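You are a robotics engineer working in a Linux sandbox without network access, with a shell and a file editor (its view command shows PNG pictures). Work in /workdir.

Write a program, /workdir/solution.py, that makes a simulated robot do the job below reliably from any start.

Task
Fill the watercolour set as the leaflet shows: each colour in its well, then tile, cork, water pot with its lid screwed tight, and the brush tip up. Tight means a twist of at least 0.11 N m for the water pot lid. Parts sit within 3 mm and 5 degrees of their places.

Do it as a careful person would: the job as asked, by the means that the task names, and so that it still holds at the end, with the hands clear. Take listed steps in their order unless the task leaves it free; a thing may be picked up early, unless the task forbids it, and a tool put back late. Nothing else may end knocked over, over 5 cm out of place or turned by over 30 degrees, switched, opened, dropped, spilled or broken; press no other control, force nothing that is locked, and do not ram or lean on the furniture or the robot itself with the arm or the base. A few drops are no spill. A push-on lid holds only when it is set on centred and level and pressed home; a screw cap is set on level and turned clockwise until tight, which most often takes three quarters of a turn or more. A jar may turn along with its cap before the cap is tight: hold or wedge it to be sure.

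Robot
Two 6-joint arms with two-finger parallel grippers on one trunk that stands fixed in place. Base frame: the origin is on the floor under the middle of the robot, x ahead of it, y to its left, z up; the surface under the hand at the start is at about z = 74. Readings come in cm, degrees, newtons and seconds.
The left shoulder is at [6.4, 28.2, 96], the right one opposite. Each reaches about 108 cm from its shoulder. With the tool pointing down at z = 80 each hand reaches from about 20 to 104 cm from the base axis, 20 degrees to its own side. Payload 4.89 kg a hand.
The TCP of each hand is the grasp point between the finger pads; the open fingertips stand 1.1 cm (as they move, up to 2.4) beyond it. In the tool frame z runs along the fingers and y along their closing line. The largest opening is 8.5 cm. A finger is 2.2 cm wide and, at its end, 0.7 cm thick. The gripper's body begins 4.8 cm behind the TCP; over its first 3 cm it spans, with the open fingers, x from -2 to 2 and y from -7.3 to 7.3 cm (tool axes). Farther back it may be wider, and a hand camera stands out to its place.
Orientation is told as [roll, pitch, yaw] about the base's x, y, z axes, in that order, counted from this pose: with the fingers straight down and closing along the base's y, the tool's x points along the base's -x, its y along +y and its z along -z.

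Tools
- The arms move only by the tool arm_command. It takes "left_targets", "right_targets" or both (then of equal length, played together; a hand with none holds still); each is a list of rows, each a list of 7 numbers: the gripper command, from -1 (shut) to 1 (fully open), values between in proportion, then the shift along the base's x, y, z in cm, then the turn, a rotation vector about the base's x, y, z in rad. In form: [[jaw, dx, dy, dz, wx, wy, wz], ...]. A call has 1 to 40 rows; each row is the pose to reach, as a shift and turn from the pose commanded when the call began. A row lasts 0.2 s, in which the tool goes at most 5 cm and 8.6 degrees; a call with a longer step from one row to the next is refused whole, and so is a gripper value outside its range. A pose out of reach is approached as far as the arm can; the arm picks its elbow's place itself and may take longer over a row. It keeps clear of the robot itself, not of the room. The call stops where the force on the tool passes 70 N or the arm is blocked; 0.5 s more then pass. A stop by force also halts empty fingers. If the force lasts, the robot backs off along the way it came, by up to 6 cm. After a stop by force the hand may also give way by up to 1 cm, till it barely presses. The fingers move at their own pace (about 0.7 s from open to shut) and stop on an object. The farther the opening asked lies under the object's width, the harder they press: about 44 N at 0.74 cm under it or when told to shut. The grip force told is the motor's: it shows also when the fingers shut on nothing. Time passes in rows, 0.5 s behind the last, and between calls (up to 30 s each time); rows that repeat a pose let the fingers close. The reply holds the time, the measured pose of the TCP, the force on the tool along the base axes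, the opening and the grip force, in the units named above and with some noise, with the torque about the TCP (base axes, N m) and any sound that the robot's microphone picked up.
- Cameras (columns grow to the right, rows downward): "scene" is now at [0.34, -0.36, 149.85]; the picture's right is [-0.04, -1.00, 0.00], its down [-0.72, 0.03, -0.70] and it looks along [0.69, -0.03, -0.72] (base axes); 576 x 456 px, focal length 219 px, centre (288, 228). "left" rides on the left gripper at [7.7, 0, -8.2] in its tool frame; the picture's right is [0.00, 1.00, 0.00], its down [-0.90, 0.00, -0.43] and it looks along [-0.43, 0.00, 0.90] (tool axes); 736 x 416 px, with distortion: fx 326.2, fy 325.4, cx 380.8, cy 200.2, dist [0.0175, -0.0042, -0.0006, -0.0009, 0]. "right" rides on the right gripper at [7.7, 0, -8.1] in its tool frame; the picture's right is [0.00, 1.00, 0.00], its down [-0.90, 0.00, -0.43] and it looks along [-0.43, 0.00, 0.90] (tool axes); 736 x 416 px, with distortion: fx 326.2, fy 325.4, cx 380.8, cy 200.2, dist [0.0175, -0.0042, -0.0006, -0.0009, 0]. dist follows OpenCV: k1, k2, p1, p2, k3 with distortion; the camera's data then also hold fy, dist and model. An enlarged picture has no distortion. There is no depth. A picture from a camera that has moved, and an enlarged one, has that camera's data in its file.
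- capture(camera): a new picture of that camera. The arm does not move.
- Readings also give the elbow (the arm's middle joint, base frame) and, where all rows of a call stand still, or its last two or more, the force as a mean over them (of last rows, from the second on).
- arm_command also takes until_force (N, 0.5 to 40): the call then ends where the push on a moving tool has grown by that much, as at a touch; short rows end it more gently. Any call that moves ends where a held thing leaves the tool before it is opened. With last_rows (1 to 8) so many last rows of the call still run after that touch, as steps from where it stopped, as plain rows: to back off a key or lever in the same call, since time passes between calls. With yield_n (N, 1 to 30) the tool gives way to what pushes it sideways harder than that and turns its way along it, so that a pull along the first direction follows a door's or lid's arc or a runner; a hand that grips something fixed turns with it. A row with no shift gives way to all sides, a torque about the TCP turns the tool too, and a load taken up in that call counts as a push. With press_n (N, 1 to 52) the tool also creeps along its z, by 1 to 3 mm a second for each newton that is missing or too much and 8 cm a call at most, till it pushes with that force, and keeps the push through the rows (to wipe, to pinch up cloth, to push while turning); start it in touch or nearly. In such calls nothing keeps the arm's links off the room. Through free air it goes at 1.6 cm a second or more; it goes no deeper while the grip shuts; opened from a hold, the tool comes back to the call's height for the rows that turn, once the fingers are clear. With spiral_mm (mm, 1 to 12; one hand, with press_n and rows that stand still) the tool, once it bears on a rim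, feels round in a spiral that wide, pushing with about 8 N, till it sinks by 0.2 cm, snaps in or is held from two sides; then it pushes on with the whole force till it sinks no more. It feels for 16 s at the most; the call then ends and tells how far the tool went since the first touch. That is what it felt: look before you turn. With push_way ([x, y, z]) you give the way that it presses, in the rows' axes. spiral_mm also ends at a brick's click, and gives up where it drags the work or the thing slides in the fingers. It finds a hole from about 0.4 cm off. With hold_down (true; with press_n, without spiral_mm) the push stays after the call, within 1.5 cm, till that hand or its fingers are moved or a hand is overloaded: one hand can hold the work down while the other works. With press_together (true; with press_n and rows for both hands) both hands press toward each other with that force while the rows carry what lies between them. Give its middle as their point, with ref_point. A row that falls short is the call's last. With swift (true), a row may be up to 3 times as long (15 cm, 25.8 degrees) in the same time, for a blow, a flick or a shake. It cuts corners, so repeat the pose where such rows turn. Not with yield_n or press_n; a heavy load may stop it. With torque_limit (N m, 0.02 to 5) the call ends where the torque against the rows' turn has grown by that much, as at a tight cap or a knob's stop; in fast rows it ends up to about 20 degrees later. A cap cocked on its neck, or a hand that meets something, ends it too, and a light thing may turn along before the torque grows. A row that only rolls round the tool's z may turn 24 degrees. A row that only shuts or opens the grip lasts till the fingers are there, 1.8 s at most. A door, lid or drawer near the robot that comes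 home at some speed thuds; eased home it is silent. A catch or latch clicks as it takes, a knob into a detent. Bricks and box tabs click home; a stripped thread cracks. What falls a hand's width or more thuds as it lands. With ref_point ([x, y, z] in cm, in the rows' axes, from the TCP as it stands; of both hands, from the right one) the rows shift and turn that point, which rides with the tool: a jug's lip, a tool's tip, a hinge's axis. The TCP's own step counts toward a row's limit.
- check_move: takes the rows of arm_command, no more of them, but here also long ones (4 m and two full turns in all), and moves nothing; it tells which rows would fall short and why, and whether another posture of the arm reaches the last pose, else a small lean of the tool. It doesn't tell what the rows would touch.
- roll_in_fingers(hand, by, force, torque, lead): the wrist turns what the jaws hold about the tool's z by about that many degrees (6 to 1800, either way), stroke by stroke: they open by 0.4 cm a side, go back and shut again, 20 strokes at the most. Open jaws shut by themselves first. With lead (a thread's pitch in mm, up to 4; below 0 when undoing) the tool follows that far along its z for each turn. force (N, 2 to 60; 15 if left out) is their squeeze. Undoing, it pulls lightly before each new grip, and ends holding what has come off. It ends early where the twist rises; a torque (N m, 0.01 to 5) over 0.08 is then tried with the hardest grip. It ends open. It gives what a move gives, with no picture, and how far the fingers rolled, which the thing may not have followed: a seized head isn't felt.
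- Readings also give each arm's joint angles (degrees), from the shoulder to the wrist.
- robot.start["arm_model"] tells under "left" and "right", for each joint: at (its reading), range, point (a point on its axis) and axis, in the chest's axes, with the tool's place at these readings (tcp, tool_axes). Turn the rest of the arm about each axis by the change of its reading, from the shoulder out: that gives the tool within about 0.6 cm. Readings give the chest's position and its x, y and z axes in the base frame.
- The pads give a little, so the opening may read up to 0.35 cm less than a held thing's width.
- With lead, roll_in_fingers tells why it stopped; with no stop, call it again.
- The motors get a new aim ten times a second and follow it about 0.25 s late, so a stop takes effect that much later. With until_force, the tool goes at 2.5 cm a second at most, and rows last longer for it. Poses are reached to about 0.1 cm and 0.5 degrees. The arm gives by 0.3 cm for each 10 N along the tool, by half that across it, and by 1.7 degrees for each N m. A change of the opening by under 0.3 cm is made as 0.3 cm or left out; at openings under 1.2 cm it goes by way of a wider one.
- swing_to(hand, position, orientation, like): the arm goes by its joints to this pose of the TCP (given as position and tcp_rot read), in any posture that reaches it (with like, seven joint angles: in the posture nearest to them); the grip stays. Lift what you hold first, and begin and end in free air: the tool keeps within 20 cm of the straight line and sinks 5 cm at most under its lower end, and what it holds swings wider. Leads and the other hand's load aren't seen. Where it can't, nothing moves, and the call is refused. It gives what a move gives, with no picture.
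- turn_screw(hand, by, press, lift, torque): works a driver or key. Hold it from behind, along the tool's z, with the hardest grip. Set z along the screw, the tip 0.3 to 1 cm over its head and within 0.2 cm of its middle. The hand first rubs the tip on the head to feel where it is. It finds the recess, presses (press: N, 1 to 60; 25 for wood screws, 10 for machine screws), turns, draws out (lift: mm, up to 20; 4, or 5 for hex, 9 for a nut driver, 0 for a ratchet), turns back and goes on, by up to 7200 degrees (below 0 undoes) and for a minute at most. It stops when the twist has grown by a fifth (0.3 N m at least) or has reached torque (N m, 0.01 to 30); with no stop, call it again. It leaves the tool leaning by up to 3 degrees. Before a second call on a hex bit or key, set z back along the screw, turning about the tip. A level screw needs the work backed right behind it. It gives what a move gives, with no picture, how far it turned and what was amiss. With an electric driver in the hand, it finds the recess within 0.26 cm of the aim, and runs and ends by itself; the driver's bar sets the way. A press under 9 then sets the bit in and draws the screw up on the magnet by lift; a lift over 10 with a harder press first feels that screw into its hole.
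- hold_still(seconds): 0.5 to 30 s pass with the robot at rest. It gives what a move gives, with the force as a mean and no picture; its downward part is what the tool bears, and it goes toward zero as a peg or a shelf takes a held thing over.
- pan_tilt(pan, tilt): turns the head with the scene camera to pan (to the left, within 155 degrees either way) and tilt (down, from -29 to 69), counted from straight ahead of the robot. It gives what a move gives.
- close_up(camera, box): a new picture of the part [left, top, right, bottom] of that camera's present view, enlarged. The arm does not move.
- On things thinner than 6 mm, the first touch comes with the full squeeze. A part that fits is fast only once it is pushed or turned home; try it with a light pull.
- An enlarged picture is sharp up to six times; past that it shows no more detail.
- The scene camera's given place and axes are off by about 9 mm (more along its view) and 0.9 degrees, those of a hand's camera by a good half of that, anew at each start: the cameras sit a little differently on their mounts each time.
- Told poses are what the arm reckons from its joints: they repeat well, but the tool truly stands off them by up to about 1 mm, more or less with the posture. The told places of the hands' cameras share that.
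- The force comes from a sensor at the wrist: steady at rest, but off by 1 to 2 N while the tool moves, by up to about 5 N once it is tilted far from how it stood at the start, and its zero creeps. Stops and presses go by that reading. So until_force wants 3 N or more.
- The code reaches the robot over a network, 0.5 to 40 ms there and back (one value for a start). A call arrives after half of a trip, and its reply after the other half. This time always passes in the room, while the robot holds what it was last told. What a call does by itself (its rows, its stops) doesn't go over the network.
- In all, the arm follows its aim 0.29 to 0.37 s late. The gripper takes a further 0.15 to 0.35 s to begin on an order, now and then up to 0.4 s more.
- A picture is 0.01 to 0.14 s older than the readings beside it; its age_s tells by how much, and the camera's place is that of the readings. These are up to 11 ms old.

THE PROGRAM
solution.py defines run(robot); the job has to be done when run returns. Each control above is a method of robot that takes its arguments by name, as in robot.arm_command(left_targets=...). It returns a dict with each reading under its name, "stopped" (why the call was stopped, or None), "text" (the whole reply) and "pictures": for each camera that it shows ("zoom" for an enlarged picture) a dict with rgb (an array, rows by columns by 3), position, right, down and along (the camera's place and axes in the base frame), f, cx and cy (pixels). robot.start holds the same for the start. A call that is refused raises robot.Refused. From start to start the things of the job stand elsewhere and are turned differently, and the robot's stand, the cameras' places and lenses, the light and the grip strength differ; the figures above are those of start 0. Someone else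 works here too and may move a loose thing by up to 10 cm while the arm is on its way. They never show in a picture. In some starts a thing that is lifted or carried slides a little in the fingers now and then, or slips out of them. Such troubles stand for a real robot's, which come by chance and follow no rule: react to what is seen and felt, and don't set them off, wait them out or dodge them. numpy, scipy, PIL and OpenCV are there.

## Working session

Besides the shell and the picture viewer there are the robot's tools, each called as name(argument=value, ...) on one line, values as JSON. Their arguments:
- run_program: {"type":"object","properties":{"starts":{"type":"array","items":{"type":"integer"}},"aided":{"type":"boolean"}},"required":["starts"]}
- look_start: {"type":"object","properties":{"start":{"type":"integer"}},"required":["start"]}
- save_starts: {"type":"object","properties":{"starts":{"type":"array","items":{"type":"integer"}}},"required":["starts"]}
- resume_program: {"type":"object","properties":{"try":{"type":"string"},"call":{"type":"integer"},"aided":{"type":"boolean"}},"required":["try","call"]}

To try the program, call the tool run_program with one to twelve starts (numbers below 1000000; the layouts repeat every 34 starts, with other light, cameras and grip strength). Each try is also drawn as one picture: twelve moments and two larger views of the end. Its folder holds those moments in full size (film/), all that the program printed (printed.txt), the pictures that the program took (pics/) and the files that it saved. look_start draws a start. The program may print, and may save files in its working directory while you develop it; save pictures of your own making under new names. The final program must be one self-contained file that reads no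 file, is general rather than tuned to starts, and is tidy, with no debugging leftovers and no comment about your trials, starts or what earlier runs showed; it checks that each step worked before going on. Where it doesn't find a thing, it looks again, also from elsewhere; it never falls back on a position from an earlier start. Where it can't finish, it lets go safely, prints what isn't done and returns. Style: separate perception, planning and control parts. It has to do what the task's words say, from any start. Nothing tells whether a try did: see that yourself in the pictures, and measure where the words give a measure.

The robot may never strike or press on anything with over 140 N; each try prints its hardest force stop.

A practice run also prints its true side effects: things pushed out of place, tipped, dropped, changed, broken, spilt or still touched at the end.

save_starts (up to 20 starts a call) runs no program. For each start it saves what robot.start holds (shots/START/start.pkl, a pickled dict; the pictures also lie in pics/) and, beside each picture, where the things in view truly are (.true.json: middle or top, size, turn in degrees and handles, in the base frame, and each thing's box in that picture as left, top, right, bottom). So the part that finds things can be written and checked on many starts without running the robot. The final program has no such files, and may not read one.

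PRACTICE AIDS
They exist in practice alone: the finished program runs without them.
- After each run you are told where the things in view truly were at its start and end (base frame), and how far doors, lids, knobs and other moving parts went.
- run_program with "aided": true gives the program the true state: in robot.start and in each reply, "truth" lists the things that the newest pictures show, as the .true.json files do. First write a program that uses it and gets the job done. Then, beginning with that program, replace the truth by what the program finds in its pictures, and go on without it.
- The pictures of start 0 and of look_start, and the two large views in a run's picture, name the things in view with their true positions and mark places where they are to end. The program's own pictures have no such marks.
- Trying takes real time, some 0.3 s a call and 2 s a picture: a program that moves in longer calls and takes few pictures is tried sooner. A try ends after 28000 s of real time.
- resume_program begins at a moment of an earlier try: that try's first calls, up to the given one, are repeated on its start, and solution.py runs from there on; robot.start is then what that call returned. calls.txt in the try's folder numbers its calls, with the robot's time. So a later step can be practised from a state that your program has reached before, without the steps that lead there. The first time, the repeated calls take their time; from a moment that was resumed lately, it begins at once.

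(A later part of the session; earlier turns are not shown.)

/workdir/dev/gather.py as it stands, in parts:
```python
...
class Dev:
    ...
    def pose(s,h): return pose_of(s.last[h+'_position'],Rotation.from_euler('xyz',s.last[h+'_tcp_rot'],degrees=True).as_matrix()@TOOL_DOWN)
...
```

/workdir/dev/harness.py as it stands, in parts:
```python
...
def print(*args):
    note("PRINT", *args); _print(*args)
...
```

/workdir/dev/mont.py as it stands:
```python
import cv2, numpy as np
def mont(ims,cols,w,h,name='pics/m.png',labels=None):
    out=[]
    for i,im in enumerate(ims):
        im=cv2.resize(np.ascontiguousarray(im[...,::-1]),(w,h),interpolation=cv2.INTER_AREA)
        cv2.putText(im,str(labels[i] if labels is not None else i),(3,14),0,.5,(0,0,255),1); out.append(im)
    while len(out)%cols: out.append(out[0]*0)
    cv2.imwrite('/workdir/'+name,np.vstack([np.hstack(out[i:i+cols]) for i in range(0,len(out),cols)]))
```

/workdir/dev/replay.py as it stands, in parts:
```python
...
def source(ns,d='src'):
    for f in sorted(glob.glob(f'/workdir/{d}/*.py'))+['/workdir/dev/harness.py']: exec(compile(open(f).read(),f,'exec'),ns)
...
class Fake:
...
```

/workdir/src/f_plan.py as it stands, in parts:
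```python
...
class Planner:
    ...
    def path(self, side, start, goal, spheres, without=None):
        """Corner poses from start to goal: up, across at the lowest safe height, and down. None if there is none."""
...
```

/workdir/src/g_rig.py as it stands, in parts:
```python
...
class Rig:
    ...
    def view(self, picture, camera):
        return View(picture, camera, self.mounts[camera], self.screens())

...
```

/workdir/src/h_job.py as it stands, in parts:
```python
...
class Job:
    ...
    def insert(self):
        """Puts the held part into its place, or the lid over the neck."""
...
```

```bash
cd /workdir && cat src/d2_detect.py src/e_kin.py
```

```text
# --------------------------------------------------------------------------------------
# Perception: finding things with no guess, naming the paints, calibrating the cameras
# --------------------------------------------------------------------------------------

def plan_view(view, centre, half, resolution):
    """The picture laid onto the level plane through `centre`; rows run along x and columns along y."""
    xs, ys = (centre[axis] + np.arange(-half[axis], half[axis], 1 / resolution) for axis in (0, 1))
    points = np.stack([*np.meshgrid(xs, ys, indexing="ij"), np.full((len(xs), len(ys)), centre[2])], axis=-1)
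    return view.sample(view.project(points)), view.inside(points), points


def find_slab(view, slab, centre, half, headings):
    """The best level pose of a slab whose middle is within `half` of `centre`, by a sweep over places and headings."""
    radius = np.ceil(np.hypot(*slab.size[:2]) / 2) + 4
    image, seen, points = plan_view(view, centre, np.add(half, radius), 5)
    rows, columns = (cv2.Sobel(image, -1, *order) / 8 for order in ((0, 1), (1, 0)))
    energy = (rows ** 2 + columns ** 2).sum(axis=2) + (0.03 * (0.15 + image.mean(axis=2))) ** 2
    field = np.dstack([(rows ** 2 - columns ** 2).sum(axis=2), 2 * (rows * columns).sum(axis=2)]) * (seen / energy)[..., None]
    field = np.ascontiguousarray(cv2.GaussianBlur(field.astype(np.float32), (0, 0), 1.5)[::2, ::2])
    side, peaks = int(5 * radius), []
    for angle in headings:
        pose = pose_of(centre, turn(Z, angle))
        edges = slab.edges(carry(inverse(pose), view.eye)).moved(pose)
        flat = view.eye + (edges.points - view.eye) * ((centre[2] - view.eye[2]) / (edges.points[:, 2:] - view.eye[2]))
        cells = np.clip(np.round((flat - centre + radius)[:, :2] * 2.5).astype(int), 0, side - 1)
        east, north = edges.tangents[:, 0], edges.tangents[:, 1]
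        template = np.zeros((side, side, 2), np.float32)
        np.add.at(template, tuple(cells.T), np.column_stack([north ** 2 - east ** 2, -2 * east * north]))
        _, score, _, (column, row) = cv2.minMaxLoc(cv2.matchTemplate(field, template, cv2.TM_CCORR))
        peaks.append((score, pose_of(points[2 * row, 2 * column] + (radius, radius, 0), pose[:3, :3])))
    peaks.sort(key=lambda peak: -peak[0])
    prior = leeway(1.5, 1.0, spin=4.0, rise=1.0)
    return max((fit_pose(slab, pose, [view], 0.7, prior) for _, pose in peaks[:5]), key=lambda fit: fit.support)


def parallelogram(outline):
    """Centre and side vectors of the parallelogram around an outline, and the share of it that the outline fills."""
    moments = cv2.moments(outline)
    spread = np.array([[moments["mu20"], moments["mu11"]], [moments["mu11"], moments["mu02"]]]) / moments["m00"]
    stretch = np.linalg.cholesky(spread + 0.05 * np.eye(2))
    corners = cv2.boxPoints(cv2.minAreaRect((outline[:, 0] @ np.linalg.inv(stretch).T).astype(np.float32))) @ stretch.T
    sides = np.array([corners[1] - corners[0], corners[3] - corners[0]])
    return corners.mean(axis=0), sides, moments["m00"] / abs(np.linalg.det(sides))


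def even_patches(view, ground):
    """Patches of even colour and of a part's size: (middle pixel, side vectors in pixels, fill, point near the ground)."""
    middle = view.at_height(view.size / 2, TABLE_HEIGHT)
    shrink = min(1.0, 18 / view.scale(middle))
    image = cv2.GaussianBlur(cv2.resize(view.image, None, fx=shrink, fy=shrink, interpolation=cv2.INTER_AREA), (0, 0), 0.7)
    slope = np.sqrt(sum((cv2.Sobel(image, -1, *order) ** 2).sum(axis=2) for order in ((0, 1), (1, 0)))) / 8
    slope /= 0.15 + image.mean(axis=2)
    patches = []
    for level in (0.08, 0.05, 0.03, 0.018, 0.011):
        even = cv2.morphologyEx((slope < level).astype(np.uint8), cv2.MORPH_OPEN, np.ones((3, 3), np.uint8))
        outlines, nesting = cv2.findContours(even, cv2.RETR_CCOMP, cv2.CHAIN_APPROX_SIMPLE)
        for outline, links in zip(outlines, nesting[0] if outlines else ()):
            area = cv2.contourArea(outline)
            if links[3] >= 0 or not 50 < area < 40000 or area < 0.75 * cv2.contourArea(cv2.convexHull(outline)):
                continue
            centre, sides, fill = parallelogram(cv2.convexHull(outline))
            widths = abs(np.linalg.det(sides)) / np.linalg.norm(sides[::-1], axis=1)
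            centre, sides = (centre + 0.5) / shrink - 0.5, sides * (1 + 3.2 / widths)[:, None] / shrink
            point = view.at_height(centre, TABLE_HEIGHT + 2.0)
            near = 1.5 / shrink
            known = any(np.abs(centre - other[0]).max() < near and
                        abs(abs(np.linalg.det(sides) / np.linalg.det(other[1])) - 1) < 0.15 for other in patches)
            if not known and ground(point) is not None:
                patches.append((centre, sides, fill, point))
    return patches


def standing_on_ground(view, shape, pose, ground):
    """The pose slid along the line of sight till the shape rests on the ground."""
    for _ in range(2):
        middle = middle_of(shape, pose)
        floor = ground(middle)
        if floor is None:
            return None
        pose = shifted(pose, view.at_height(view.project(middle), floor + sag_of(shape, pose[:3, :3])) - middle)
    return pose


def poses_for_patch(view, shape, patch, ground):
    """Resting poses of a shape in which one of its faces would show as the patch."""
    centre, sides, fill, point = patch
    ray = view.rays(centre)
    rim = view.rays(centre + np.vstack([sides, -sides]) / 2)
    rim *= np.linalg.norm(point - view.eye) / (rim @ ray)[:, None]
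    spans = rim[:2] - rim[2:]
    for face, order, sign in itertools.product(shape.faces, ((0, 1), (1, 0)), (1, -1)):
        if (fill > 0.9 or order[0]) if face.oval else fill < 0.8:
            continue
        flat = (spans[list(order)] / face.size[:, None]).T
        _, scales, ways = np.linalg.svd(flat)
        if not 0.82 < scales[0] < 1.16 or scales[1] < 0.25 * scales[0]:
            continue
        axes = flat / scales[0] + sign * np.sqrt(1 - (scales[1] / scales[0]) ** 2) * np.outer(ray, ways[1])
        axes[:, 1] *= -np.sign(np.cross(*axes.T) @ ray)
        frame = pose_of(point, np.column_stack([axes, np.cross(*axes.T)]))
        upright = abs(face.frame[2, 2]) > 0.5
        spins = (0, 22, 45, 68) if face.oval and shape is POT else (0,) if upright else (0, 180)
        for spin in spins:
            pose = frame @ pose_of(rotation=turn(Z, spin)) @ inverse(face.frame)
            if pose[2, 2] > 0.79 or np.abs(pose[2, :2]).max() > 0.96 or (shape is PAN and pose[2, 2] < -0.9):
                pose = standing_on_ground(view, shape, pose, ground)
                if pose is not None:
                    yield pose


def poses_for_brush(view, ground):
    """Lying poses of the brush along long teal patches."""
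    red, green, blue = view.blurred(1.0).transpose(2, 0, 1)
    teal = (np.minimum(green, blue) > 1.35 * red + 0.02) & (green > 0.7 * blue)
    teal = cv2.morphologyEx(teal.astype(np.uint8), cv2.MORPH_CLOSE, np.ones((5, 5), np.uint8))
    for outline in cv2.findContours(teal, cv2.RETR_EXTERNAL, cv2.CHAIN_APPROX_NONE)[0]:
        floor = ground(view.at_height(outline[:, 0].mean(axis=0), TABLE_HEIGHT + 2.0))
        if len(outline) < 30 or floor is None:
            continue
        points = view.at_height(outline[:, 0], floor + 1.0)
        centre = points.mean(axis=0)
        way = np.linalg.svd(points - centre, full_matrices=False)[2][0]
        along = (points - centre) @ way
        if 5.5 < np.ptp(along) < 10.5:
            for sign in (1, -1):
                butt = centre + way * (along.max() + along.min()) / 2 - sign * way * BRUSH.profile[3, 0] / 2
                yield pose_of(butt, align(Z, sign * way))


def face_colour(view, face, pose):
    """The colour of a face, or None if the picture doesn't show it."""
    spots = carry(pose, face.spots())
    spots = Edges(spots, spots, spots).only(view.inside(spots)).past(view.eye, view.screens).points
    if len(spots) < 10 or unit(view.eye - spots[0]) @ (pose @ face.frame)[:3, 2] < 0.2:
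        return None
    return np.median(view.sample(view.project(spots), 1.0), axis=0)


def colours_agree(view, shape, pose):
    """Whether the picture shows the shape's own colours at that pose."""
    if shape is BRUSH:
        return True
    for like in likenesses(shape, pose)[:4]:
        for face in shape.faces:
            colour = face_colour(view, face, like)
            if colour is None or (shape is PAN and face is shape.faces[0]):
                continue
            red, green, blue = colour + 0.02
            side = (like @ face.frame)[2, 2] < 0.7
            if shape is LID:
                agrees = blue > 1.25 * red and blue > 1.15 * green
            elif shape is CORK:
                agrees = red > (1.6 if side else 1.9) * blue and red > 1.1 * green
            elif shape is POT:
                agrees = red < (1.3 if side else 1.12) * green and 0.6 * green < blue < 1.3 * green
            else:
                agrees = max(red, green, blue) < (1.9 if side else 1.35) * min(red, green, blue)
            if not agrees:
                return False
    return True


class Sighting:
    """A shape seen at a pose, and how well the picture bears that out."""

    def __init__(self, shape, fit):
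        self.shape, self.pose, self.support = shape, fit.pose, fit.support
        self.middle = middle_of(shape, fit.pose)
        self.score = fit.support + 0.15 * (fit.pose[2, 2] > 0.75 or shape is BRUSH)


def overlap(first, second):
    """Whether two things (with shape and pose) would stand in one another."""
    return any(one.shape.body.moved(one.pose).distance(middle_of(other.shape, other.pose)) < 0.5
               for one, other in ((first, second), (second, first)))


def detect(view, shapes, ground, screens=()):
    """The parts that a picture shows. `ground` gives the height under a point, or None outside the workplace."""
    patches = even_patches(view, ground)
    sightings = []
    for shape in shapes:
        guesses = poses_for_brush(view, ground) if shape is BRUSH else (
            pose for patch in patches for pose in poses_for_patch(view, shape, patch, ground))
        for guess in guesses:
            if not colours_agree(view, shape, guess) or rough_support(view, shape, guess) < 0.55:
                continue
            fit = fit_pose(shape, guess, [view], 0.35, leeway(0.7, 6.0, spin=10.0, rise=0.3), screens)
            whole = view.inside(shape.body.moved(fit.pose).corners(), margin=-10).all()
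            resting = fit.pose[2, 2] > 0.82 or np.abs(fit.pose[2, :3]).max() > 0.93 or shape is BRUSH
            if fit.support > 0.55 and whole and resting and colours_agree(view, shape, fit.pose):
                sightings.append(Sighting(shape, fit))
    kept = []
    for sighting in sorted(sightings, key=lambda sighting: -sighting.score):
        if not any(overlap(sighting, other) for other in kept):
            kept.append(sighting)
    return kept


def measure_part(shape, pose, views, ground, screens):
    """The fit that best explains several close views of a part that lies near a pose."""
    guesses = [pose]
    for view in views:
        guesses += [sighting.pose for sighting in detect(view, [shape], ground, screens)
                    if np.linalg.norm(sighting.middle - middle_of(shape, pose)) < 2.5]
    if shape is PAN and pose[2, 2] < 0.7:
        guesses += [guess @ pose_of(Z * PAN.size[2], turn(X, 180)) for guess in guesses]
    sightings = [Sighting(shape, fit_pose(shape, guess, views, 0.5, screens=screens)) for guess in guesses]
    sightings = [sighting for sighting in sightings if all(colours_agree(view, shape, sighting.pose) for view in views)]
    if not sightings:
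        return Fit(pose)
    return fit_pose(shape, max(sightings, key=lambda sighting: sighting.score).pose, views, 0.15, screens=screens)


def rough_support(view, shape, pose):
    """The share of a shape's edge points that have an edge of the picture somewhere near."""
    edges = view.edges_of(shape, pose)
    if len(edges.points) < 20:
        return 0.0
    return Matches(view, edges, max(2.0, 0.3 * view.scale(edges.points[0]))).weights.mean()


def paint_of(view, pose):
    """A pan's paint colour as a share of the white of its rim, or None if it doesn't show."""
    colour = face_colour(view, PAN.faces[0], pose)
    rim = PAN.rim.moved(pose)
    rim = rim.only(view.inside(rim.points)).past(view.eye, view.screens + [PAN.cake.moved(pose)])
    if colour is None or len(rim.points) < 10:
        return None
    whites = view.sample(view.project(rim.points))
    brighter = np.argsort(whites.sum(axis=1))[len(whites) // 2:]
    return colour / np.maximum(whites[brighter].mean(axis=0), 0.05)


def paint_misfits(colour, gain_spread):
    """For each paint, how badly it explains a colour, allowing for the light's strength and for glare."""
    gains = np.exp(np.linspace(-3, 3, 25) * gain_spread)[:, None, None, None]
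    glares = np.linspace(0, 0.55, 12)[:, None, None]
    shown = gains * (np.array(list(PAINTS.values())) ** 2.2 + glares ** 2.2) ** (1 / 2.2)
    misfit = (((shown - colour) / 0.05) ** 2).sum(axis=-1)
    misfit += (np.log(gains[..., 0]) / gain_spread) ** 2 + (glares[..., 0] / 0.2) ** 2
    return misfit.min(axis=(0, 1))


def find_clutter(view, board):
    """Boxes around big coloured things that lie on the table beside the board, such as a cloth."""
    centre = board[:3, 3] * (1, 1, 0) + Z * (TABLE_HEIGHT + 1.0)
    image, seen, points = plan_view(view, centre, (18, 64), 2)
    table = carry(board, [(x, y, -BOARD_SIZE[2]) for x in range(-30, -17, 2) for y in range(-30, 31, 2)])
    image = image / np.median(view.sample(view.project(table), 2.4), axis=0)
    beside = np.abs(carry(inverse(board), points)[..., 1]) > BOARD_SIZE[1] / 2 + 1
    coloured = (image.max(axis=2) > 1.7 * image.min(axis=2) + 0.05) & seen & beside
    coloured = cv2.morphologyEx(coloured.astype(np.uint8), cv2.MORPH_OPEN, np.ones((9, 9), np.uint8))
    boxes = []
    for outline in cv2.findContours(coloured, cv2.RETR_EXTERNAL, cv2.CHAIN_APPROX_SIMPLE)[0]:
        if cv2.contourArea(outline) > 250:
            border = points[outline[:, 0, 1], outline[:, 0, 0]]
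            boxes.append(Box.between(border.min(axis=0) + (2, 2, -1), border.max(axis=0) + (-2, -2, 5)))
    return boxes


def calibrate(views, fits, guess):
    """The holder's pose and each camera's mount, from fits of the holder made with the cameras' told poses."""
    cameras = sorted({view.camera for view in views})
    weights = [np.linalg.cholesky(np.linalg.inv(np.linalg.inv(fit.information) + np.linalg.inv(leeway(0.04, 0.06)))).T
               for fit in fits]
    spreads = [np.repeat([0.9, 0.016] if camera == "scene" else [0.5, 0.009], 3) for camera in cameras]

    def unpack(values):
        mounts = {camera: nudged(np.eye(4), step) for camera, step in zip(cameras, values[4:].reshape(-1, 6))}
        return nudged(guess, np.r_[values[:3], 0, 0, values[3]]), mounts

    def errors(values):
        holder, mounts = unpack(values)
        seen = [weight @ step_between(fit.pose, view.told @ inverse(mounts[view.camera]) @ inverse(view.told) @ holder)
                for view, fit, weight in zip(views, fits, weights)]
        height = holder[2, 3] - (TABLE_HEIGHT + BOARD_SIZE[2] + HOLDER_SIZE[2])
        return np.r_[np.concatenate(seen), values[4:] / np.concatenate(spreads), height / 0.04]

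    return unpack(least_squares(errors, np.zeros(4 + 6 * len(cameras)), loss="soft_l1", f_scale=2.0, x_scale="jac").x)

# --------------------------------------------------------------------------------------
# Planning
# --------------------------------------------------------------------------------------

MAX_OPENING = 8.52
RELEASE = 0.7
SQUEEZE = 0.9
STAND_OFF = 3.5
LID_GRIP_HEIGHT = 0.3
LID_STROKE = 150
LID_PRESS = 4.0


class Linkage:
    """Closed-form kinematics of one arm in its elbow-up posture, from the robot's arm model."""

    def __init__(self, start, side):
        model = start["arm_model"][side]
        points = np.array(model["point"]) + start["chest position"]
        axes = np.array(model["axis"])
        tcp = np.array(model["tcp"]) + start["chest position"]
        self.outward = 1.0 if side == "left" else -1.0
        self.base = points[0]
        across = axes[1]

        def in_plane(vector):
            return np.linalg.norm(vector - across * (vector @ across))

        self.upper = in_plane(points[3] - points[1])
        self.fore = in_plane(points[4] - points[3])
        self.wrist_link = abs((points[6] - points[5]) @ axes[5])
        self.hand_link = abs((tcp - points[5]) @ axes[6])
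        self.offset = abs((tcp - self.base) @ across)
        self.spin_limit = model["range"][6][1]

    def wrist_frame(self, position, approach):
        """Wrist centre, the arm plane's inward normal and the last but one joint axis."""
        centre = position - self.hand_link * approach
        way = centre[:2] - self.base[:2]
        sine = self.offset / max(np.linalg.norm(way), self.offset)
        azimuth = np.arctan2(way[1], way[0]) + self.outward * np.arcsin(sine)
        right = np.array([np.sin(azimuth), -np.cos(azimuth), 0.0])
        return centre, self.outward * right, unit(np.cross(right, approach))

    def spin(self, pose):
        """The last joint's angle at a tool pose."""
        _, _, axis = self.wrist_frame(pose[:3, 3], pose[:3, 2])
        return np.degrees(np.arctan2(pose[:3, 1] @ axis, -pose[:3, 0] @ axis))

    def with_spin(self, position, approach, spin):
        _, _, axis = self.wrist_frame(position, approach)
        x_axis = turn(approach, spin) @ -axis
        return pose_of(position, np.column_stack([x_axis, np.cross(approach, x_axis), approach]))

    def slack(self, pose, spare=15):
        """How much farther (cm) the arm could stretch or fold at a tool pose; below 0 if it can't get there."""
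        centre, inward, axis = self.wrist_frame(pose[:3, 3], pose[:3, 2])
        span = np.linalg.norm(centre - self.wrist_link * axis - self.offset * inward - self.base)
        if abs(self.spin(pose)) > self.spin_limit - spare or abs(pose[:3, 2] @ inward) > 0.9:
            return -10.0
        return min(self.upper + self.fore - span, span - 20.0)

    def wrist_spheres(self, pose):
        """Spheres (x, y, z, radius) that cover the wrist's housings and the forearm's end."""
        centre, inward, axis = self.wrist_frame(pose[:3, 3], pose[:3, 2])
        bend = centre - self.wrist_link * axis
        points = [centre, centre - 3 * pose[:3, 2], bend, bend - 3 * axis, bend - self.offset * inward]
        return np.column_stack([points, np.full(len(points), 6.0)])

    def between(self, start, end, share):
        """A pose on the way from start to end, along which the last joint stays inside its range."""
        position, approach = (start[:3, column] + share * (end - start)[:3, column] for column in (3, 2))
        return self.with_spin(position, unit(approach), self.spin(start) + share * (self.spin(end) - self.spin(start)))

    def steps(self, start, end, stride, degrees=8.0):
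        """Poses from start (left out) to end, no farther apart than a stride and some degrees."""
        count = max(1, int(abs(self.spin(end) - self.spin(start)) / degrees))
        while True:
            poses = [self.between(start, end, (index + 1) / count) for index in range(count)]
            longest = np.max([gap_between(*pair) for pair in zip([start] + poses, poses)], axis=0)
            excess = (longest / (stride, degrees)).max()
            if excess <= 1:
                return poses
            count = max(count + 1, int(count * excess))
```

```bash
cd /workdir && cat src/f_plan.py; cat dev/harness.py dev/build.py dev/replay.py dev/lib2.py dev/n.sh dev/p.py
```

```text
def fingertip(opening):
    """How far the fingertips stand beyond the TCP; they swing forward as they close."""
    return np.sqrt(5.75 ** 2 - (opening / 2 - 0.57) ** 2) - 3.3


def finger_screens(opening, margin):
    """Boxes in the tool frame that cover the fingers as the cameras see them."""
    tip, half = fingertip(opening), opening / 2
    return [box for sign in (-1, 1) for box in (
        Box.between((-1.25, sign * (half - margin), tip + 0.15), (1.25, sign * (half + 1.55), tip - 4)),
        Box.between((-2.0, sign * (half - 0.3), tip - 3.9), (2.0, sign * (half + 3.5), -9)))]


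@functools.lru_cache(maxsize=256)
def hand_spheres(opening):
    """Spheres (x, y, z, radius) in the tool frame that cover the gripper, with room to spare away from the fingers."""
    tip, half = fingertip(opening), opening / 2
    spheres = []
    for sign in (-1, 1):
        for x, back in itertools.product((-1.05, -0.5, 0, 0.5, 1.05), (0, 0.6, 1.3, 2.2, 3.2)):
            thickness = 0.75 if back < 0.5 or abs(x) > 1 else 1.3
            spheres += [(x, sign * half, tip - back, 0.05), (x, sign * (half + thickness), tip - back, 0.05)]
        knuckle = np.linspace((half + 2.3, tip - 4.6), (5.8 + 0.2 * half, -7 - 0.35 * half), 4)
        spheres += [(x, sign * y, z, 1.2) for x in (-1.1, 1.1) for y, z in knuckle]
        spheres += [(0, sign * 2.3, z, 2.5) for z in (-6.8, -9)] + [(-4.3, sign, z, 2.0) for z in (-9, -11)]
    spheres += [(0, 0, z, 4.4) for z in (-13, -16.5, -20)] + [(8.4, 0, -9.6, 2.6), (5.3, 0, -11, 1.6)]
    return np.array(spheres)


def load_spheres(shape, in_hand):
    """Spheres in the tool frame on the outline of a held part."""
    grid = np.array(list(itertools.product(np.linspace(-1, 1, 3), np.linspace(-1, 1, 3), np.linspace(-1, 1, 5))))
    points = carry(in_hand @ shape.body.pose, grid * shape.body.half)
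    return np.column_stack([points, np.zeros(len(points))])


class Obstacles:
    """Many boxes, for quick tests of clearance."""

    def __init__(self, boxes):
        self.centres = np.array([box.pose[:3, 3] for box in boxes])
        self.axes = np.array([box.pose[:3, :3] for box in boxes])
        self.halves = np.array([box.half for box in boxes])

    def clearance(self, spheres):
        excess = np.abs((spheres[None, :, :3] - self.centres[:, None]) @ self.axes) - self.halves[:, None]
        distance = np.sqrt((np.maximum(excess, 0) ** 2).sum(axis=2)) + np.minimum(excess.max(axis=2), 0)
        return (distance - spheres[:, 3]).min()


class Grip:
    """A way to hold a part: the tool's pose in the part's frame, the width between the pads, and how awkward it is.

    A skewed grip closes askew to the part's sides, so it has to span more, and turns the part as it closes.
    """

    def __init__(self, tips, closing, approach, width, cost=0.0, skew=np.zeros(3)):
        rotation = np.column_stack([np.cross(closing, approach), closing, approach])
        self.pose = pose_of(tips - approach * fingertip(width), rotation)
        self.width, self.cost, self.skew = width, cost, skew
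        angle = np.linalg.norm(skew)
        self.span = width / np.cos(angle) + 3.2 * np.tan(angle)


def block_grip(shape, closing, approach, floors, slide=0.0, skew=np.zeros(3)):
    """A grip over a part's middle whose fingertips stay above floors, given as (normal, height over that face)."""
    width, twist = np.abs(closing) @ shape.size, Rotation.from_rotvec(skew)
    closing, approach = twist.apply([closing, approach])
    across = np.cross(closing, approach)
    tips = shape.body.pose[:3, 3] + slide * across
    for normal, height in floors:
        level = shape.body.pose[:3, 3] @ normal - np.abs(normal) @ shape.body.half + height + 1.05 * abs(across @ normal)
        tips = tips + normal * (level - tips @ normal)
    return Grip(tips, closing, approach, width, 2 * abs(slide) + 10 * np.linalg.norm(skew), skew)


def seating_grips(shape):
    """Grips with which a part can be put into its place."""
    if shape is BRUSH:
        for angle, depth in itertools.product((56, 51), (0.9, 0.4, -0.2)):
            approach = turn(Y, angle) @ -Z
            yield Grip(Z * 3.6 + approach * depth, Y, approach, shape.size[0], 3 * (0.9 - depth) + (56 - angle) / 3)
        return
    heights = {LID: (LID_GRIP_HEIGHT,), POT: (1.1, 2.0), CORK: (0.9, 1.4)}.get(shape, (0.45, 0.8))
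    for closing, height in itertools.product((Y, X) if shape.folds == 2 else (Y,), heights):
        for pitch in (0,) if shape is LID else (0, 8, -8, 16, -16):
            if np.abs(closing) @ shape.size < 7:
                grip = block_grip(shape, closing, turn(closing, pitch) @ -Z, [(Z, height)])
                grip.cost = abs(pitch) / 6 + 0.5 * (closing is X) + 1.5 * (height > heights[0])
                yield grip


def moving_grips(shape, up, new_up, skews):
    """Grips for moving a part that lies with one axis up to where it lies with another."""
    skews = [np.radians(skew) * up for skew in skews]
    if up @ new_up < 0.5:
        closing = np.cross(up, new_up)
        for angle, skew in itertools.product((45, 38, 52), skews) if np.abs(closing) @ shape.size < 7 else ():
            yield block_grip(shape, closing, turn(closing, angle) @ -up, [(up, 0.25), (new_up, 0.25)], skew=skew)
        return
    height = 0.12 if shape is BRUSH else max(0.4, np.abs(up) @ shape.size - (2.0 if shape is POT else 0.9))
    closings = [axis for axis in (X, Y, Z) if abs(axis @ up) < 0.5 and axis @ shape.size < 7]
    slides = (1.3, 2.8) if shape is BRUSH else (0, 0.7, -0.7)
    closings = closings[:1] if shape.folds > 2 and abs(up[2]) > 0.5 else closings
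    for closing, sign, pitch, slide, skew in itertools.product(closings, (1, -1), range(-55, 56, 11), slides, skews):
        floor = up, height * np.cos(np.radians(pitch)) ** 2
        yield block_grip(shape, sign * closing, turn(closing, pitch) @ -up, [floor], slide * sign, skew)


def fingers_first(name, grip_pose, width):
    """How far over its seat a part still is when the fingertips are about to meet the holder."""
    lowest = carry(grip_pose, [(x, 0, fingertip(width)) for x in (-1.05, 1.05)])[:, 2].min()
    return 0.0 if name == "lid" else float(np.clip(depth_of(name) + 0.12 - lowest, 0, 0.5))


def up_axis(pose):
    """The axis of a part that points upward most."""
    index = np.abs(pose[2, :3]).argmax()
    return np.eye(3)[index] * np.sign(pose[2, index])


def x_side_up(pose):
    """The pose of a lying round part, rolled so that its x axis points upward."""
    across = unit(np.cross(pose[:3, 2], Z))
    return pose_of(pose[:3, 3], np.column_stack([np.cross(across, pose[:3, 2]), across, pose[:3, 2]]))


def handled_as(shape, pose):
    """The like poses of a part that its grips can be laid on."""
    if up_axis(pose)[2] != 0:
        return likenesses(shape, pose)
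    if isinstance(shape, Round):
        return [x_side_up(pose) @ pose_of(rotation=turn(Z, roll)) for roll in (0, -15, 15, -30, 30)]
    return [pose]


class Transfer:
    """One arm's move of a part: its grip, the jaws' opening, and the axis to be up at a stop (None: to its place)."""

    def __init__(self, side, tool, grip, opening, cost):
        self.side, self.tool, self.grip, self.opening, self.cost = side, tool, grip, opening, cost
        self.up = None


class Planner:
    """Chooses viewpoints, grips, stops on the table and paths."""

    def __init__(self, linkages, cameras, place):
        self.linkages, self.cameras, self.place = linkages, cameras, place

    def clearance(self, side, tool, spheres, obstacles):
        moved = np.column_stack([carry(tool, spheres[:, :3]), spheres[:, 3]])
        return obstacles.clearance(np.vstack([moved, self.linkages[side].wrist_spheres(tool)]))

    def strain(self, side, tool, openings, obstacles):
        """The cost of working at a tool pose, coming along the tool and leaving upward; infinite if it can't be done."""
        linkage = self.linkages[side]
        backed = tool @ pose_of(-Z * STAND_OFF)
        slack = min(linkage.slack(pose) for pose in (tool, backed, shifted(tool, 6 * Z)))
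        if slack < 0.8 or tool[2, 2] > -0.45:
            return np.inf
        clearance = np.inf
        for pose, opening in [(tool, opening) for opening in openings] + [(backed, openings[0])]:
            clearance = min(clearance, self.clearance(side, pose, hand_spheres(opening), obstacles))
            if clearance < 0:
                return np.inf
        return angle_between(tool[:3, 2], -Z) / 12 + abs(linkage.spin(tool)) / 60 + 2 / slack + 4 * max(0, 0.3 - clearance)

    def best_tool(self, side, poses, grip_pose, openings, obstacles):
        """The least strain, with its tool pose, of a grip on any of several poses of a part."""
        options = []
        for tool in (pose @ grip_pose for pose in poses):
            strain = self.strain(side, tool, openings, obstacles)
            gaps = [gap_between(tool, bad) for bad in self.place.shunned] if np.isfinite(strain) else []
            options.append((strain + 4 * sum(distance < 1.5 and angle < 25 for distance, angle in gaps), tool))
        return min(options, key=lambda option: option[0], default=(np.inf, None))

    def pickup(self, side, poses, grip, obstacles):
        """The best way for one arm to take a part, in any of its like poses, with a grip; or None."""
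        for room, extra in ((1.8, 0.0), (1.1, 1.0), (0.7, 3.0)):
            opening = min(grip.span + room, MAX_OPENING)
            cost, tool = self.best_tool(side, poses, grip.pose, (opening, grip.width), obstacles)
            if np.isfinite(cost):
                return Transfer(side, tool, grip, opening, cost + extra + grip.cost)
        return None

    def seatings(self, name, obstacles, preferred=None):
        """Each arm and grip with which the named part can be put into its place, with the cost, cheapest first."""
        shape, found = SHAPES[name], []
        seats = likenesses(shape, self.place.seat(name))
        for side, grip in itertools.product(self.linkages, seating_grips(shape)):
            raised = [shifted(seat, fingers_first(name, grip.pose, grip.width) * Z) for seat in seats]
            cost, _ = self.best_tool(side, raised, grip.pose, (grip.width + RELEASE,), obstacles)
            if np.isfinite(cost):
                found.append((cost + 0.8 * (side != preferred), side, grip))
        return sorted(found, key=lambda seating: seating[0] + seating[2].cost)

    def direct(self, shape, pose, seatings, obstacles):
        """The cheapest transfer straight from a pose into the place, or None."""
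        best = None
        for cost, side, grip in seatings if shape is BRUSH or pose[2, 2] > 0.75 else ():
            if best and cost + grip.cost > best.cost:
                break
            transfer = self.pickup(side, handled_as(shape, pose), grip, obstacles)
            if transfer:
                transfer.cost += cost
                best = transfer if not best or transfer.cost < best.cost else best
        return best

    def stops(self, shape, up, near, obstacles_above):
        """Poses in which a part can be set down with an axis up on free, flat ground; the nearest first."""
        board, spots = self.place.board, []
        for x, y in itertools.product(np.arange(-34, 11, 4.0), np.arange(-36, 37, 4.0)):
            point = carry(board, (x, y, 0))
            room = np.linalg.norm(shape.size) / 2 + 1.0
            if abs(x + BOARD_SIZE[0] / 2) > room and abs(y) + room < BOARD_SIZE[1] / 2:
                point[2] = board[2, 3] if x > -BOARD_SIZE[0] / 2 else self.place.table_height
                free = obstacles_above.clearance(np.array([[*point[:2], point[2] + 1.0, room]]))
                if free > 2.0:
                    spots.append((np.linalg.norm(point - near) + 3 * max(0, 6 - free), point))
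        for _, point in sorted(spots, key=lambda spot: spot[0])[:60]:
            for angle in (0, 90, 180, 270, 45, 135, 225, 315):
                rotation = turn(Z, heading(board) + angle) @ align(up, Z)
                middle = point + Z * sag_of(shape, rotation)
                yield pose_of(middle - rotation @ shape.body.pose[:3, 3], rotation)

    def transfer(self, thing, name, preferred):
        """The next move of a part: into its place if one arm can do that, else to a stop that brings it nearer."""
        obstacles = Obstacles(self.place.obstacles(without=thing))
        seatings = self.seatings(name, obstacles, preferred)
        best = self.direct(thing.shape, thing.pose, seatings, obstacles)
        if best or not seatings:
            return best
        poses = handled_as(thing.shape, thing.pose)
        up = up_axis(poses[0])
        onward = [up] if thing.shape is BRUSH else [Y, -Y] if up[2] < 0 else [Z]
        for new_ups, skews in ((onward, (0,)), ([up], (0,)), ([up], (15, -15, 30, -30))):
            for side, new_up in itertools.product(self.linkages, new_ups):
                pickups = [self.pickup(side, poses, grip, obstacles) for grip in moving_grips(thing.shape, up, new_up, skews)]
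                for pickup in sorted(filter(None, pickups), key=lambda pickup: pickup.cost)[:4]:
                    cost, _ = self.stop_for(thing, name, side, pickup.grip.pose, pickup.grip.span, [new_up], seatings)
                    pickup.cost, pickup.up = pickup.cost + cost, new_up
                    if np.isfinite(cost) and (best is None or pickup.cost < best.cost):
                        best = pickup
                    if cost < 100:
                        break
            if best:
                return best
        return None

    def stop_for(self, thing, name, side, grip_pose, width, ups, seatings=None):
        """The cost and pose of the best stop for a part held with a grip; one that leads straight on is preferred."""
        shape = thing.shape
        boxes = self.place.obstacles(without=thing)
        obstacles = Obstacles(boxes)
        standing = Obstacles([box for box in boxes if box.corners()[:, 2].max() > self.place.board[2, 3] + 0.2])
        seatings = self.seatings(name, obstacles) if seatings is None else seatings
        near = (self.place.seat(name)[:3, 3] + thing.pose[:3, 3]) / 2
        options = []
        for up in ups:
            costs = ((self.strain(side, stop @ grip_pose, (width + 1.2,), obstacles), stop)
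                     for stop in self.stops(shape, up, near, standing))
            good = 0
            for cost, stop in itertools.islice((pair for pair in costs if np.isfinite(pair[0])), 100):
                onward = self.direct(shape, stop, seatings, obstacles)
                options.append((cost + (onward.cost if onward else 100) + np.linalg.norm(stop[:3, 3] - near) / 15, stop))
                good += bool(onward) or (up[2] == 0 and shape is not BRUSH)
                if good >= 12:
                    break
        return min(options, key=lambda option: option[0], default=(np.inf, None))

    def resting_stop(self, load, ups):
        """Where a held part can be set down, as it is held, with one of some axes up; or None."""
        return self.stop_for(load.thing, load.name, load.side, inverse(load.in_hand), load.width, ups)[1]

    def seat_for(self, load):
        """Which of the like poses of its place suits a held part, as a turn in the place's frame; None if none does."""
        obstacles = Obstacles([box.grown(-0.15) for box in self.place.obstacles(without=load.thing)])
        seat = self.place.seat(load.name)
        seats = likenesses(load.shape, seat)
        if load.shape is LID:
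            seats = [like for like in seats if self.linkages[load.side].spin(load.tool_for(like)) < 30 - LID_STROKE]
        raised = [shifted(like, fingers_first(load.name, inverse(load.in_hand), load.width) * Z) for like in seats]
        cost, tool = self.best_tool(load.side, raised, inverse(load.in_hand), (load.width + RELEASE,), obstacles)
        return pose_of(rotation=seat[:3, :3].T @ (tool @ load.in_hand)[:3, :3]) if np.isfinite(cost) else None

    def nearest_arm(self, thing):
        """The arm that reaches a thing most easily, and a tool pose over it."""
        tool = pose_of(thing.pose[:3, 3], TOOL_DOWN)
        return max(self.linkages, key=lambda side: self.linkages[side].slack(tool)), tool

    def viewpoint(self, side, target, distance, direction, yaw):
        """The tool pose from which the hand camera sees a target from a direction, clear of the fingers."""
        camera = self.cameras[side]
        sight = camera[:3, :3] @ unit((0, -0.17, 1))
        rotation = turn(Z, yaw) @ TOOL_DOWN
        rotation = align(rotation @ sight, -direction) @ rotation
        return pose_of(target + distance * direction - rotation @ camera[:3, 3], rotation)

    def viewpoints(self, side, target, distances, leans, yaws):
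        """All the viewpoints on a target that an arm can take, each with its direction and its strain."""
        obstacles, spheres = Obstacles(self.place.obstacles()), hand_spheres(MAX_OPENING)
        linkage, found = self.linkages[side], []
        for distance, lean, azimuth, yaw in itertools.product(distances, leans, range(0, 360, 30), yaws):
            direction = turn(Z, azimuth) @ turn(Y, lean) @ Z
            tool = self.viewpoint(side, target, distance, direction, yaw)
            tilt = angle_between(tool[:3, 2], -Z)
            if tilt < 50 and linkage.slack(tool) > 1.5 and self.clearance(side, tool, spheres, obstacles) > 1.5:
                found.append((tool, direction, tilt / 20 + abs(linkage.spin(tool)) / 90 + (distance - distances[0]) / 8))
        return found

    def calibration_views(self, side, count=5):
        """Viewpoints on the holder that differ as much as they can in the hand's orientation."""
        options = self.viewpoints(side, self.place.holder[:3, 3], (30, 38), (10, 24, 38), (-100, -50, 0, 50, 100))

        def unlike(first, second):
            return gap_between(first, second)[1] + 2.5 * angle_between(first[2, :3], second[2, :3])

        chosen = [min(options, key=lambda option: option[2])[0]] if options else []
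        while chosen and len(chosen) < count:
            chosen.append(max(options, key=lambda option: min(unlike(option[0], tool) for tool in chosen) - 10 * option[2])[0])
        return sorted(chosen, key=self.linkages[side].spin)

    def inspection_views(self, side, thing, tool):
        """Two viewpoints on a part from different directions, not far from the tool pose that will take it."""
        middle, yaw = middle_of(thing.shape, thing.pose), heading(tool) - 180
        yaws = (0, -40, 40) if tool[2, 2] > -0.8 else (yaw, (yaw + 180) % 360 / 2 - 90, 0)
        options = self.viewpoints(side, middle, (21, 28), (15, 28, 42), np.add(yaws, 50 * thing.doubts * (-1) ** thing.doubts))
        top = thing.pose[:3, 2]
        lying = abs(top[2]) < 0.6 and thing.shape is not BRUSH

        def cost(pair):
            (_, first, first_strain), (_, second, second_strain) = pair
            if lying:
                sight = 12 * max(0, 0.4 - first @ top) + 12 * max(0, 0.4 + second @ top)
            else:
                sight = sum(max(0, angle_between(way, Z if top[2] < 0.6 else top) - 35) / 10 for way in (first, second))
            return first_strain + second_strain + sight + max(0, 40 - angle_between(first, second)) / 4

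        options = sorted(options, key=lambda option: option[2])[:70]
        pair = min(itertools.permutations(options, 2), key=cost, default=())
        return sorted((option[0] for option in pair), key=lambda view: -gap_between(view, tool)[1])

    def path(self, side, start, goal, spheres, without=None):
        """Corner poses from start to goal: up, across at the lowest safe height, and down. None if there is none."""
        linkage, obstacles = self.linkages[side], Obstacles(self.place.obstacles(without))
        far = np.linalg.norm((goal - start)[:2, 3]) > 5

        def raised(pose, level):
            lowest = (carry(pose, spheres[:, :3])[:, 2] - spheres[:, 3]).min()
            return shifted(pose, Z * max(0.0, level - lowest))

        first = self.place.board[2, 3] + (POT.height + 0.8 if far else 1.0)
        for pull, rise in itertools.product((0, 12), (0, 1.2, 2.5, 4, 6, 9, 13, 18)):
            corners = [raised(start, first + rise), raised(goal, first + rise)]
            if pull:
                halfway = linkage.between(*corners, 0.5)
                inward = unit((linkage.base - halfway[:3, 3]) * (1, 1, 0))
                corners.insert(1, raised(shifted(halfway, pull * inward), first + rise))
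            poses = corners[:1] + [pose for leg in zip(corners, corners[1:]) for pose in linkage.steps(*leg, 2.0)]
            if all(linkage.slack(pose, spare=3) > 0.2 and self.clearance(side, pose, spheres, obstacles) > 0.6 for pose in poses):
                return corners + [goal]
        return None

# ---- development harness (not part of the final program) ----
import pickle, time, traceback
_LOG = dict(calls=[], notes=[])
_OUT = []
_KIND = {id(v): k for k, v in dict(pan=PAN, tile=TILE, cork=CORK, pot=POT, lid=LID, brush=BRUSH).items()}
def _fmt(a):
    if isinstance(a, Thing):
        m = middle_of(a.shape, a.pose)
        return f"{_KIND[id(a.shape)]}({m[0]:.2f},{m[1]:.2f},{m[2]:.2f} h{heading(a.pose):.0f} t{angle_between(a.pose[:3,2],Z):.0f})"
    if isinstance(a, np.ndarray):
        if a.shape == (4, 4):
            return f"<{a[0,3]:.1f},{a[1,3]:.1f},{a[2,3]:.1f} h{heading(a):.0f} z{a[:3,2].round(2).tolist()}>"
        if a.shape == (6,):
            return "[" + " ".join(f"{x*10:.1f}" for x in a[:3]) + "mm " + " ".join(f"{x:.1f}" for x in np.degrees(a[3:])) + "d]"
        return "[" + " ".join(f"{x:.2f}" for x in a.ravel()) + "]"
    if isinstance(a, (list, tuple)):
        return "[" + " ".join(_fmt(x) for x in a) + "]"
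    if isinstance(a, (float, np.floating)):
        return f"{a:.2f}"
    return str(a)
def note(*args):
    line = f"{len(_LOG['calls'])}: " + " ".join(_fmt(a) for a in args)
    _OUT.append(line)
    if globals().get("ECHO"): _print(line)
_print = print
def print(*args):
    note("PRINT", *args); _print(*args)
class _Recorder:
    def __init__(self, robot):
        self._r = robot; self.Refused = robot.Refused; self.start = robot.start
        _LOG['start'] = self._strip(robot.start)
    def _strip(self, reply):
        out = {k: v for k, v in reply.items() if k != 'pictures'}
        out['pictures'] = {c: {k: v for k, v in p.items() if k != 'rgb'} for c, p in reply.get('pictures', {}).items()}
        return out
    def __getattr__(self, name):
        def call(**kw):
            if len(_LOG['calls']) > globals().get('MAX_CALLS', 750): raise RuntimeError('dev abort')
            try:
                reply = getattr(self._r, name)(**kw)
            except self._r.Refused as e:
                _LOG['calls'].append((name, kw, str(e))); note("REFUSED", name, e); raise
            _LOG['calls'].append((name, kw, self._strip(reply)))
            extra = [l for l in reply['text'].split('\n') if not any(l.startswith(p) for p in ('clock', 'left_', 'right_', 'chest', 'head', 'left joints', 'right joints'))]
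            if name not in ('capture', 'close_up') and extra: note("  text", name, " | ".join(extra))
            return reply
        return call
_run = run
def run(robot):
    t = time.time()
    try:
        (globals().get("experiment") or _run)(_Recorder(robot))
    except Exception:
        note(traceback.format_exc()); _print(traceback.format_exc()[-600:])
    finally:
        _print("real", round(time.time() - t), "cpu", round(time.process_time()))
        pickle.dump(_LOG, open("log.pkl", "wb")); open("notes.txt", "w").write("\n".join(_OUT) + "\n")
import sys,glob,re
src=''.join(open(f).read()+('\n' if not f.endswith('h_job.py') else '') for f in sorted(glob.glob('/workdir/src/*.py')))
if 'final' in sys.argv:
    src=re.sub(r'^ *note\(.*\)\n','',src,flags=re.M)
else:
    src+=''.join(open(f).read() for f in sys.argv[1:])+open('/workdir/dev/harness.py').read()
open('/workdir/solution.py','w').write(src)
"""load(run): a fake robot that replays a logged try. python dev/replay.py runs/NNN replays with the present src."""
import sys,glob,pickle,cv2,numpy as np
sys.path.insert(0,'/workdir/dev')
from mont import *
def source(ns,d='src'):
    for f in sorted(glob.glob(f'/workdir/{d}/*.py'))+['/workdir/dev/harness.py']: exec(compile(open(f).read(),f,'exec'),ns)
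class End(BaseException): pass
class Fake:
    class Refused(Exception): pass
    def __init__(s,run,until=10**9):
        run=glob.glob(f'/workdir/runs/{int(run):03d}_*')[0] if str(run).isdigit() else run
        s.log=pickle.load(open(run+'/log.pkl','rb')); s.until=until
        files=sorted((f for f in glob.glob(run+'/pics/*.png') if not f.split('/')[-1].startswith('000')),key=lambda f:int(f.split('/')[-1].split('_')[0]))
        n=sum(len(c[2]['pictures']) for c in s.log['calls'] if isinstance(c[2],dict)); files=files[len(files)-n:] if len(files)>n else files
        s.files={}
        for i,(name,kw,r) in enumerate(s.log['calls']):
            for c in (r['pictures'] if isinstance(r,dict) else ()): s.files[i,c]=files.pop(0) if files else None
        s.start=s.log['start']; s.n=0
        for c,p in s.start['pictures'].items(): p['rgb']=cv2.imread(f'{run}/pics/000_{c}.png')[...,::-1].copy()
    def reply(s,i):
        r=dict(s.log['calls'][i][2]); r['pictures']={c:dict(p,rgb=cv2.imread(s.files[i,c])[...,::-1].copy()) for c,p in r['pictures'].items()}
        return r
    def image(s,n):
        "picture of call number n (1-based)"
        return list(s.reply(n-1)['pictures'].values())[0]['rgb']
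    def __getattr__(s,name):
        def call(**kw):
            if s.n>=min(s.until,len(s.log['calls'])): raise End('end')
            nm,k,r=s.log['calls'][s.n]
            if nm!=name: raise End(f'diverged at {s.n+1}: {name} for {nm}')
            s.n+=1
            if isinstance(r,str): raise s.Refused(r)
            return s.reply(s.n-1)
        return call
if __name__=='__main__':
    ns={'ECHO':True}; source(ns)
    try: ns['_run'](ns['_Recorder'](Fake(sys.argv[1],int(sys.argv[2]) if len(sys.argv)>2 else 10**9)))
    except End as e: print(e)
import sys; sys.path.insert(0,'/workdir/dev')
from replay import *
ns={'ECHO':False}; source(ns)
globals().update({k:v for k,v in ns.items() if k not in('print','run','__name__')})
fmt=ns['_fmt']
def mkview(d):
    v=View.__new__(View); v.__dict__.update(d); v.image=d['image'].astype(np.float32)/255; v.blurs={}; v.screens=[Box(*b) for b in d['screens']]; return v
def draw(v,shape,pose,screens=(),k=3,half=(110,110)):
    im=cv2.resize((255*np.clip(v.image*1.3,0,1)).astype(np.uint8),None,fx=k,fy=k,interpolation=cv2.INTER_CUBIC)
    pts=v.project(v.edges_of(shape,pose,screens).points)
    for p in pts: cv2.circle(im,(int((p[0]+.5)*k),int((p[1]+.5)*k)),1,(0,255,0),-1)
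    c=(pts.max(0)+pts.min(0))/2 if len(pts) else v.size/2
    return cv2.getRectSubPix(im,(2*half[0]*k,2*half[1]*k),(float(c[0]*k),float(c[1]*k)))
#!/bin/bash
# n.sh RUN from to [pattern to drop]
f=$(ls -d /workdir/runs/$1*/notes.txt)
awk -F: -v a=${2:-0} -v b=${3:-99999} '$1+0>=a && $1+0<=b' $f | grep -v "text arm_command stopped in row.*force on the tool changed" | grep -Ev "${4:-XXXX}" | sed 's/; the commanded pose.*//; s/; looking again//' | cut -c1-${W:-170}
import sys; sys.path.insert(0,'/workdir/dev')
from replay import *
F=Fake('/workdir/runs/'+sys.argv[1]); ns=list(map(int,sys.argv[2:]))
ims=[]
for n in ns:
    while not (isinstance(F.log['calls'][n-1][2],dict) and F.log['calls'][n-1][2]['pictures']): n-=1
    im=F.image(n); cv2.putText(im,str(n),(5,40),0,.8,(0,255,0),2); ims.append(im)
c=1 if len(ims)==1 else 2 if len(ims)<=4 else 3
mont(ims,c,*((736,416) if c<3 else (520,294)))
```

```bash
cd /workdir && cp -r src src_bak_011 && cat > dev/t16.py <<'EOF'
"""replay RUN, dump views of measure_holder with state"""
import sys; sys.path.insert(0,'/workdir/dev')
from replay import *
ns={'ECHO':False}; source(ns)
Job=ns['Job']; orig=Job.measure_holder; out=[]
def hook(self,view):
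    p=self.place
    d=dict(view.__dict__); d['image']=(view.image*255+.5).astype(np.uint8); d['blurs']={}; d['screens']=[(b.pose,b.half) for b in view.screens]
    out.append(dict(n=len(ns['_LOG']['calls']),view=d,holder=p.holder.copy(),things=[(ns['_KIND'][id(t.shape)],t.pose.copy(),t.seated_as, bool(self.load and self.load.thing is t)) for t in p.things]))
    return orig(self,view)
Job.measure_holder=hook
try: ns['_run'](ns['_Recorder'](Fake('/workdir/runs/'+sys.argv[1])))
except End as e: print(e)
pickle.dump(out,open(f'/workdir/dev/holder_{sys.argv[1]}.pkl','wb')); print(len(out))
EOF
(time python3 dev/t16.py 011_start54) 2>&1 | tail -12; (time python3 dev/t16.py 011_start59) 2>&1 | tail -12; ls runs/011_start54
```

```text
yellow: the part isn't where it was measured; looking again
The set is filled.
35

real	0m33.771s
user	0m33.999s
sys	0m0.304s
tile: the part isn't where it was seen; looking again
tile: the holder isn't where it was; looking again
lid: the hand didn't arrive (stopped in row 14 (right hand): the held thing left the tool; the commanded pose is now the measured one); looking again
The set is filled.
36

real	0m40.605s
user	0m41.042s
sys	0m0.359s
calls.txt
film
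film.png
log.pkl
notes.txt
pics
printed.txt
solution.py
```

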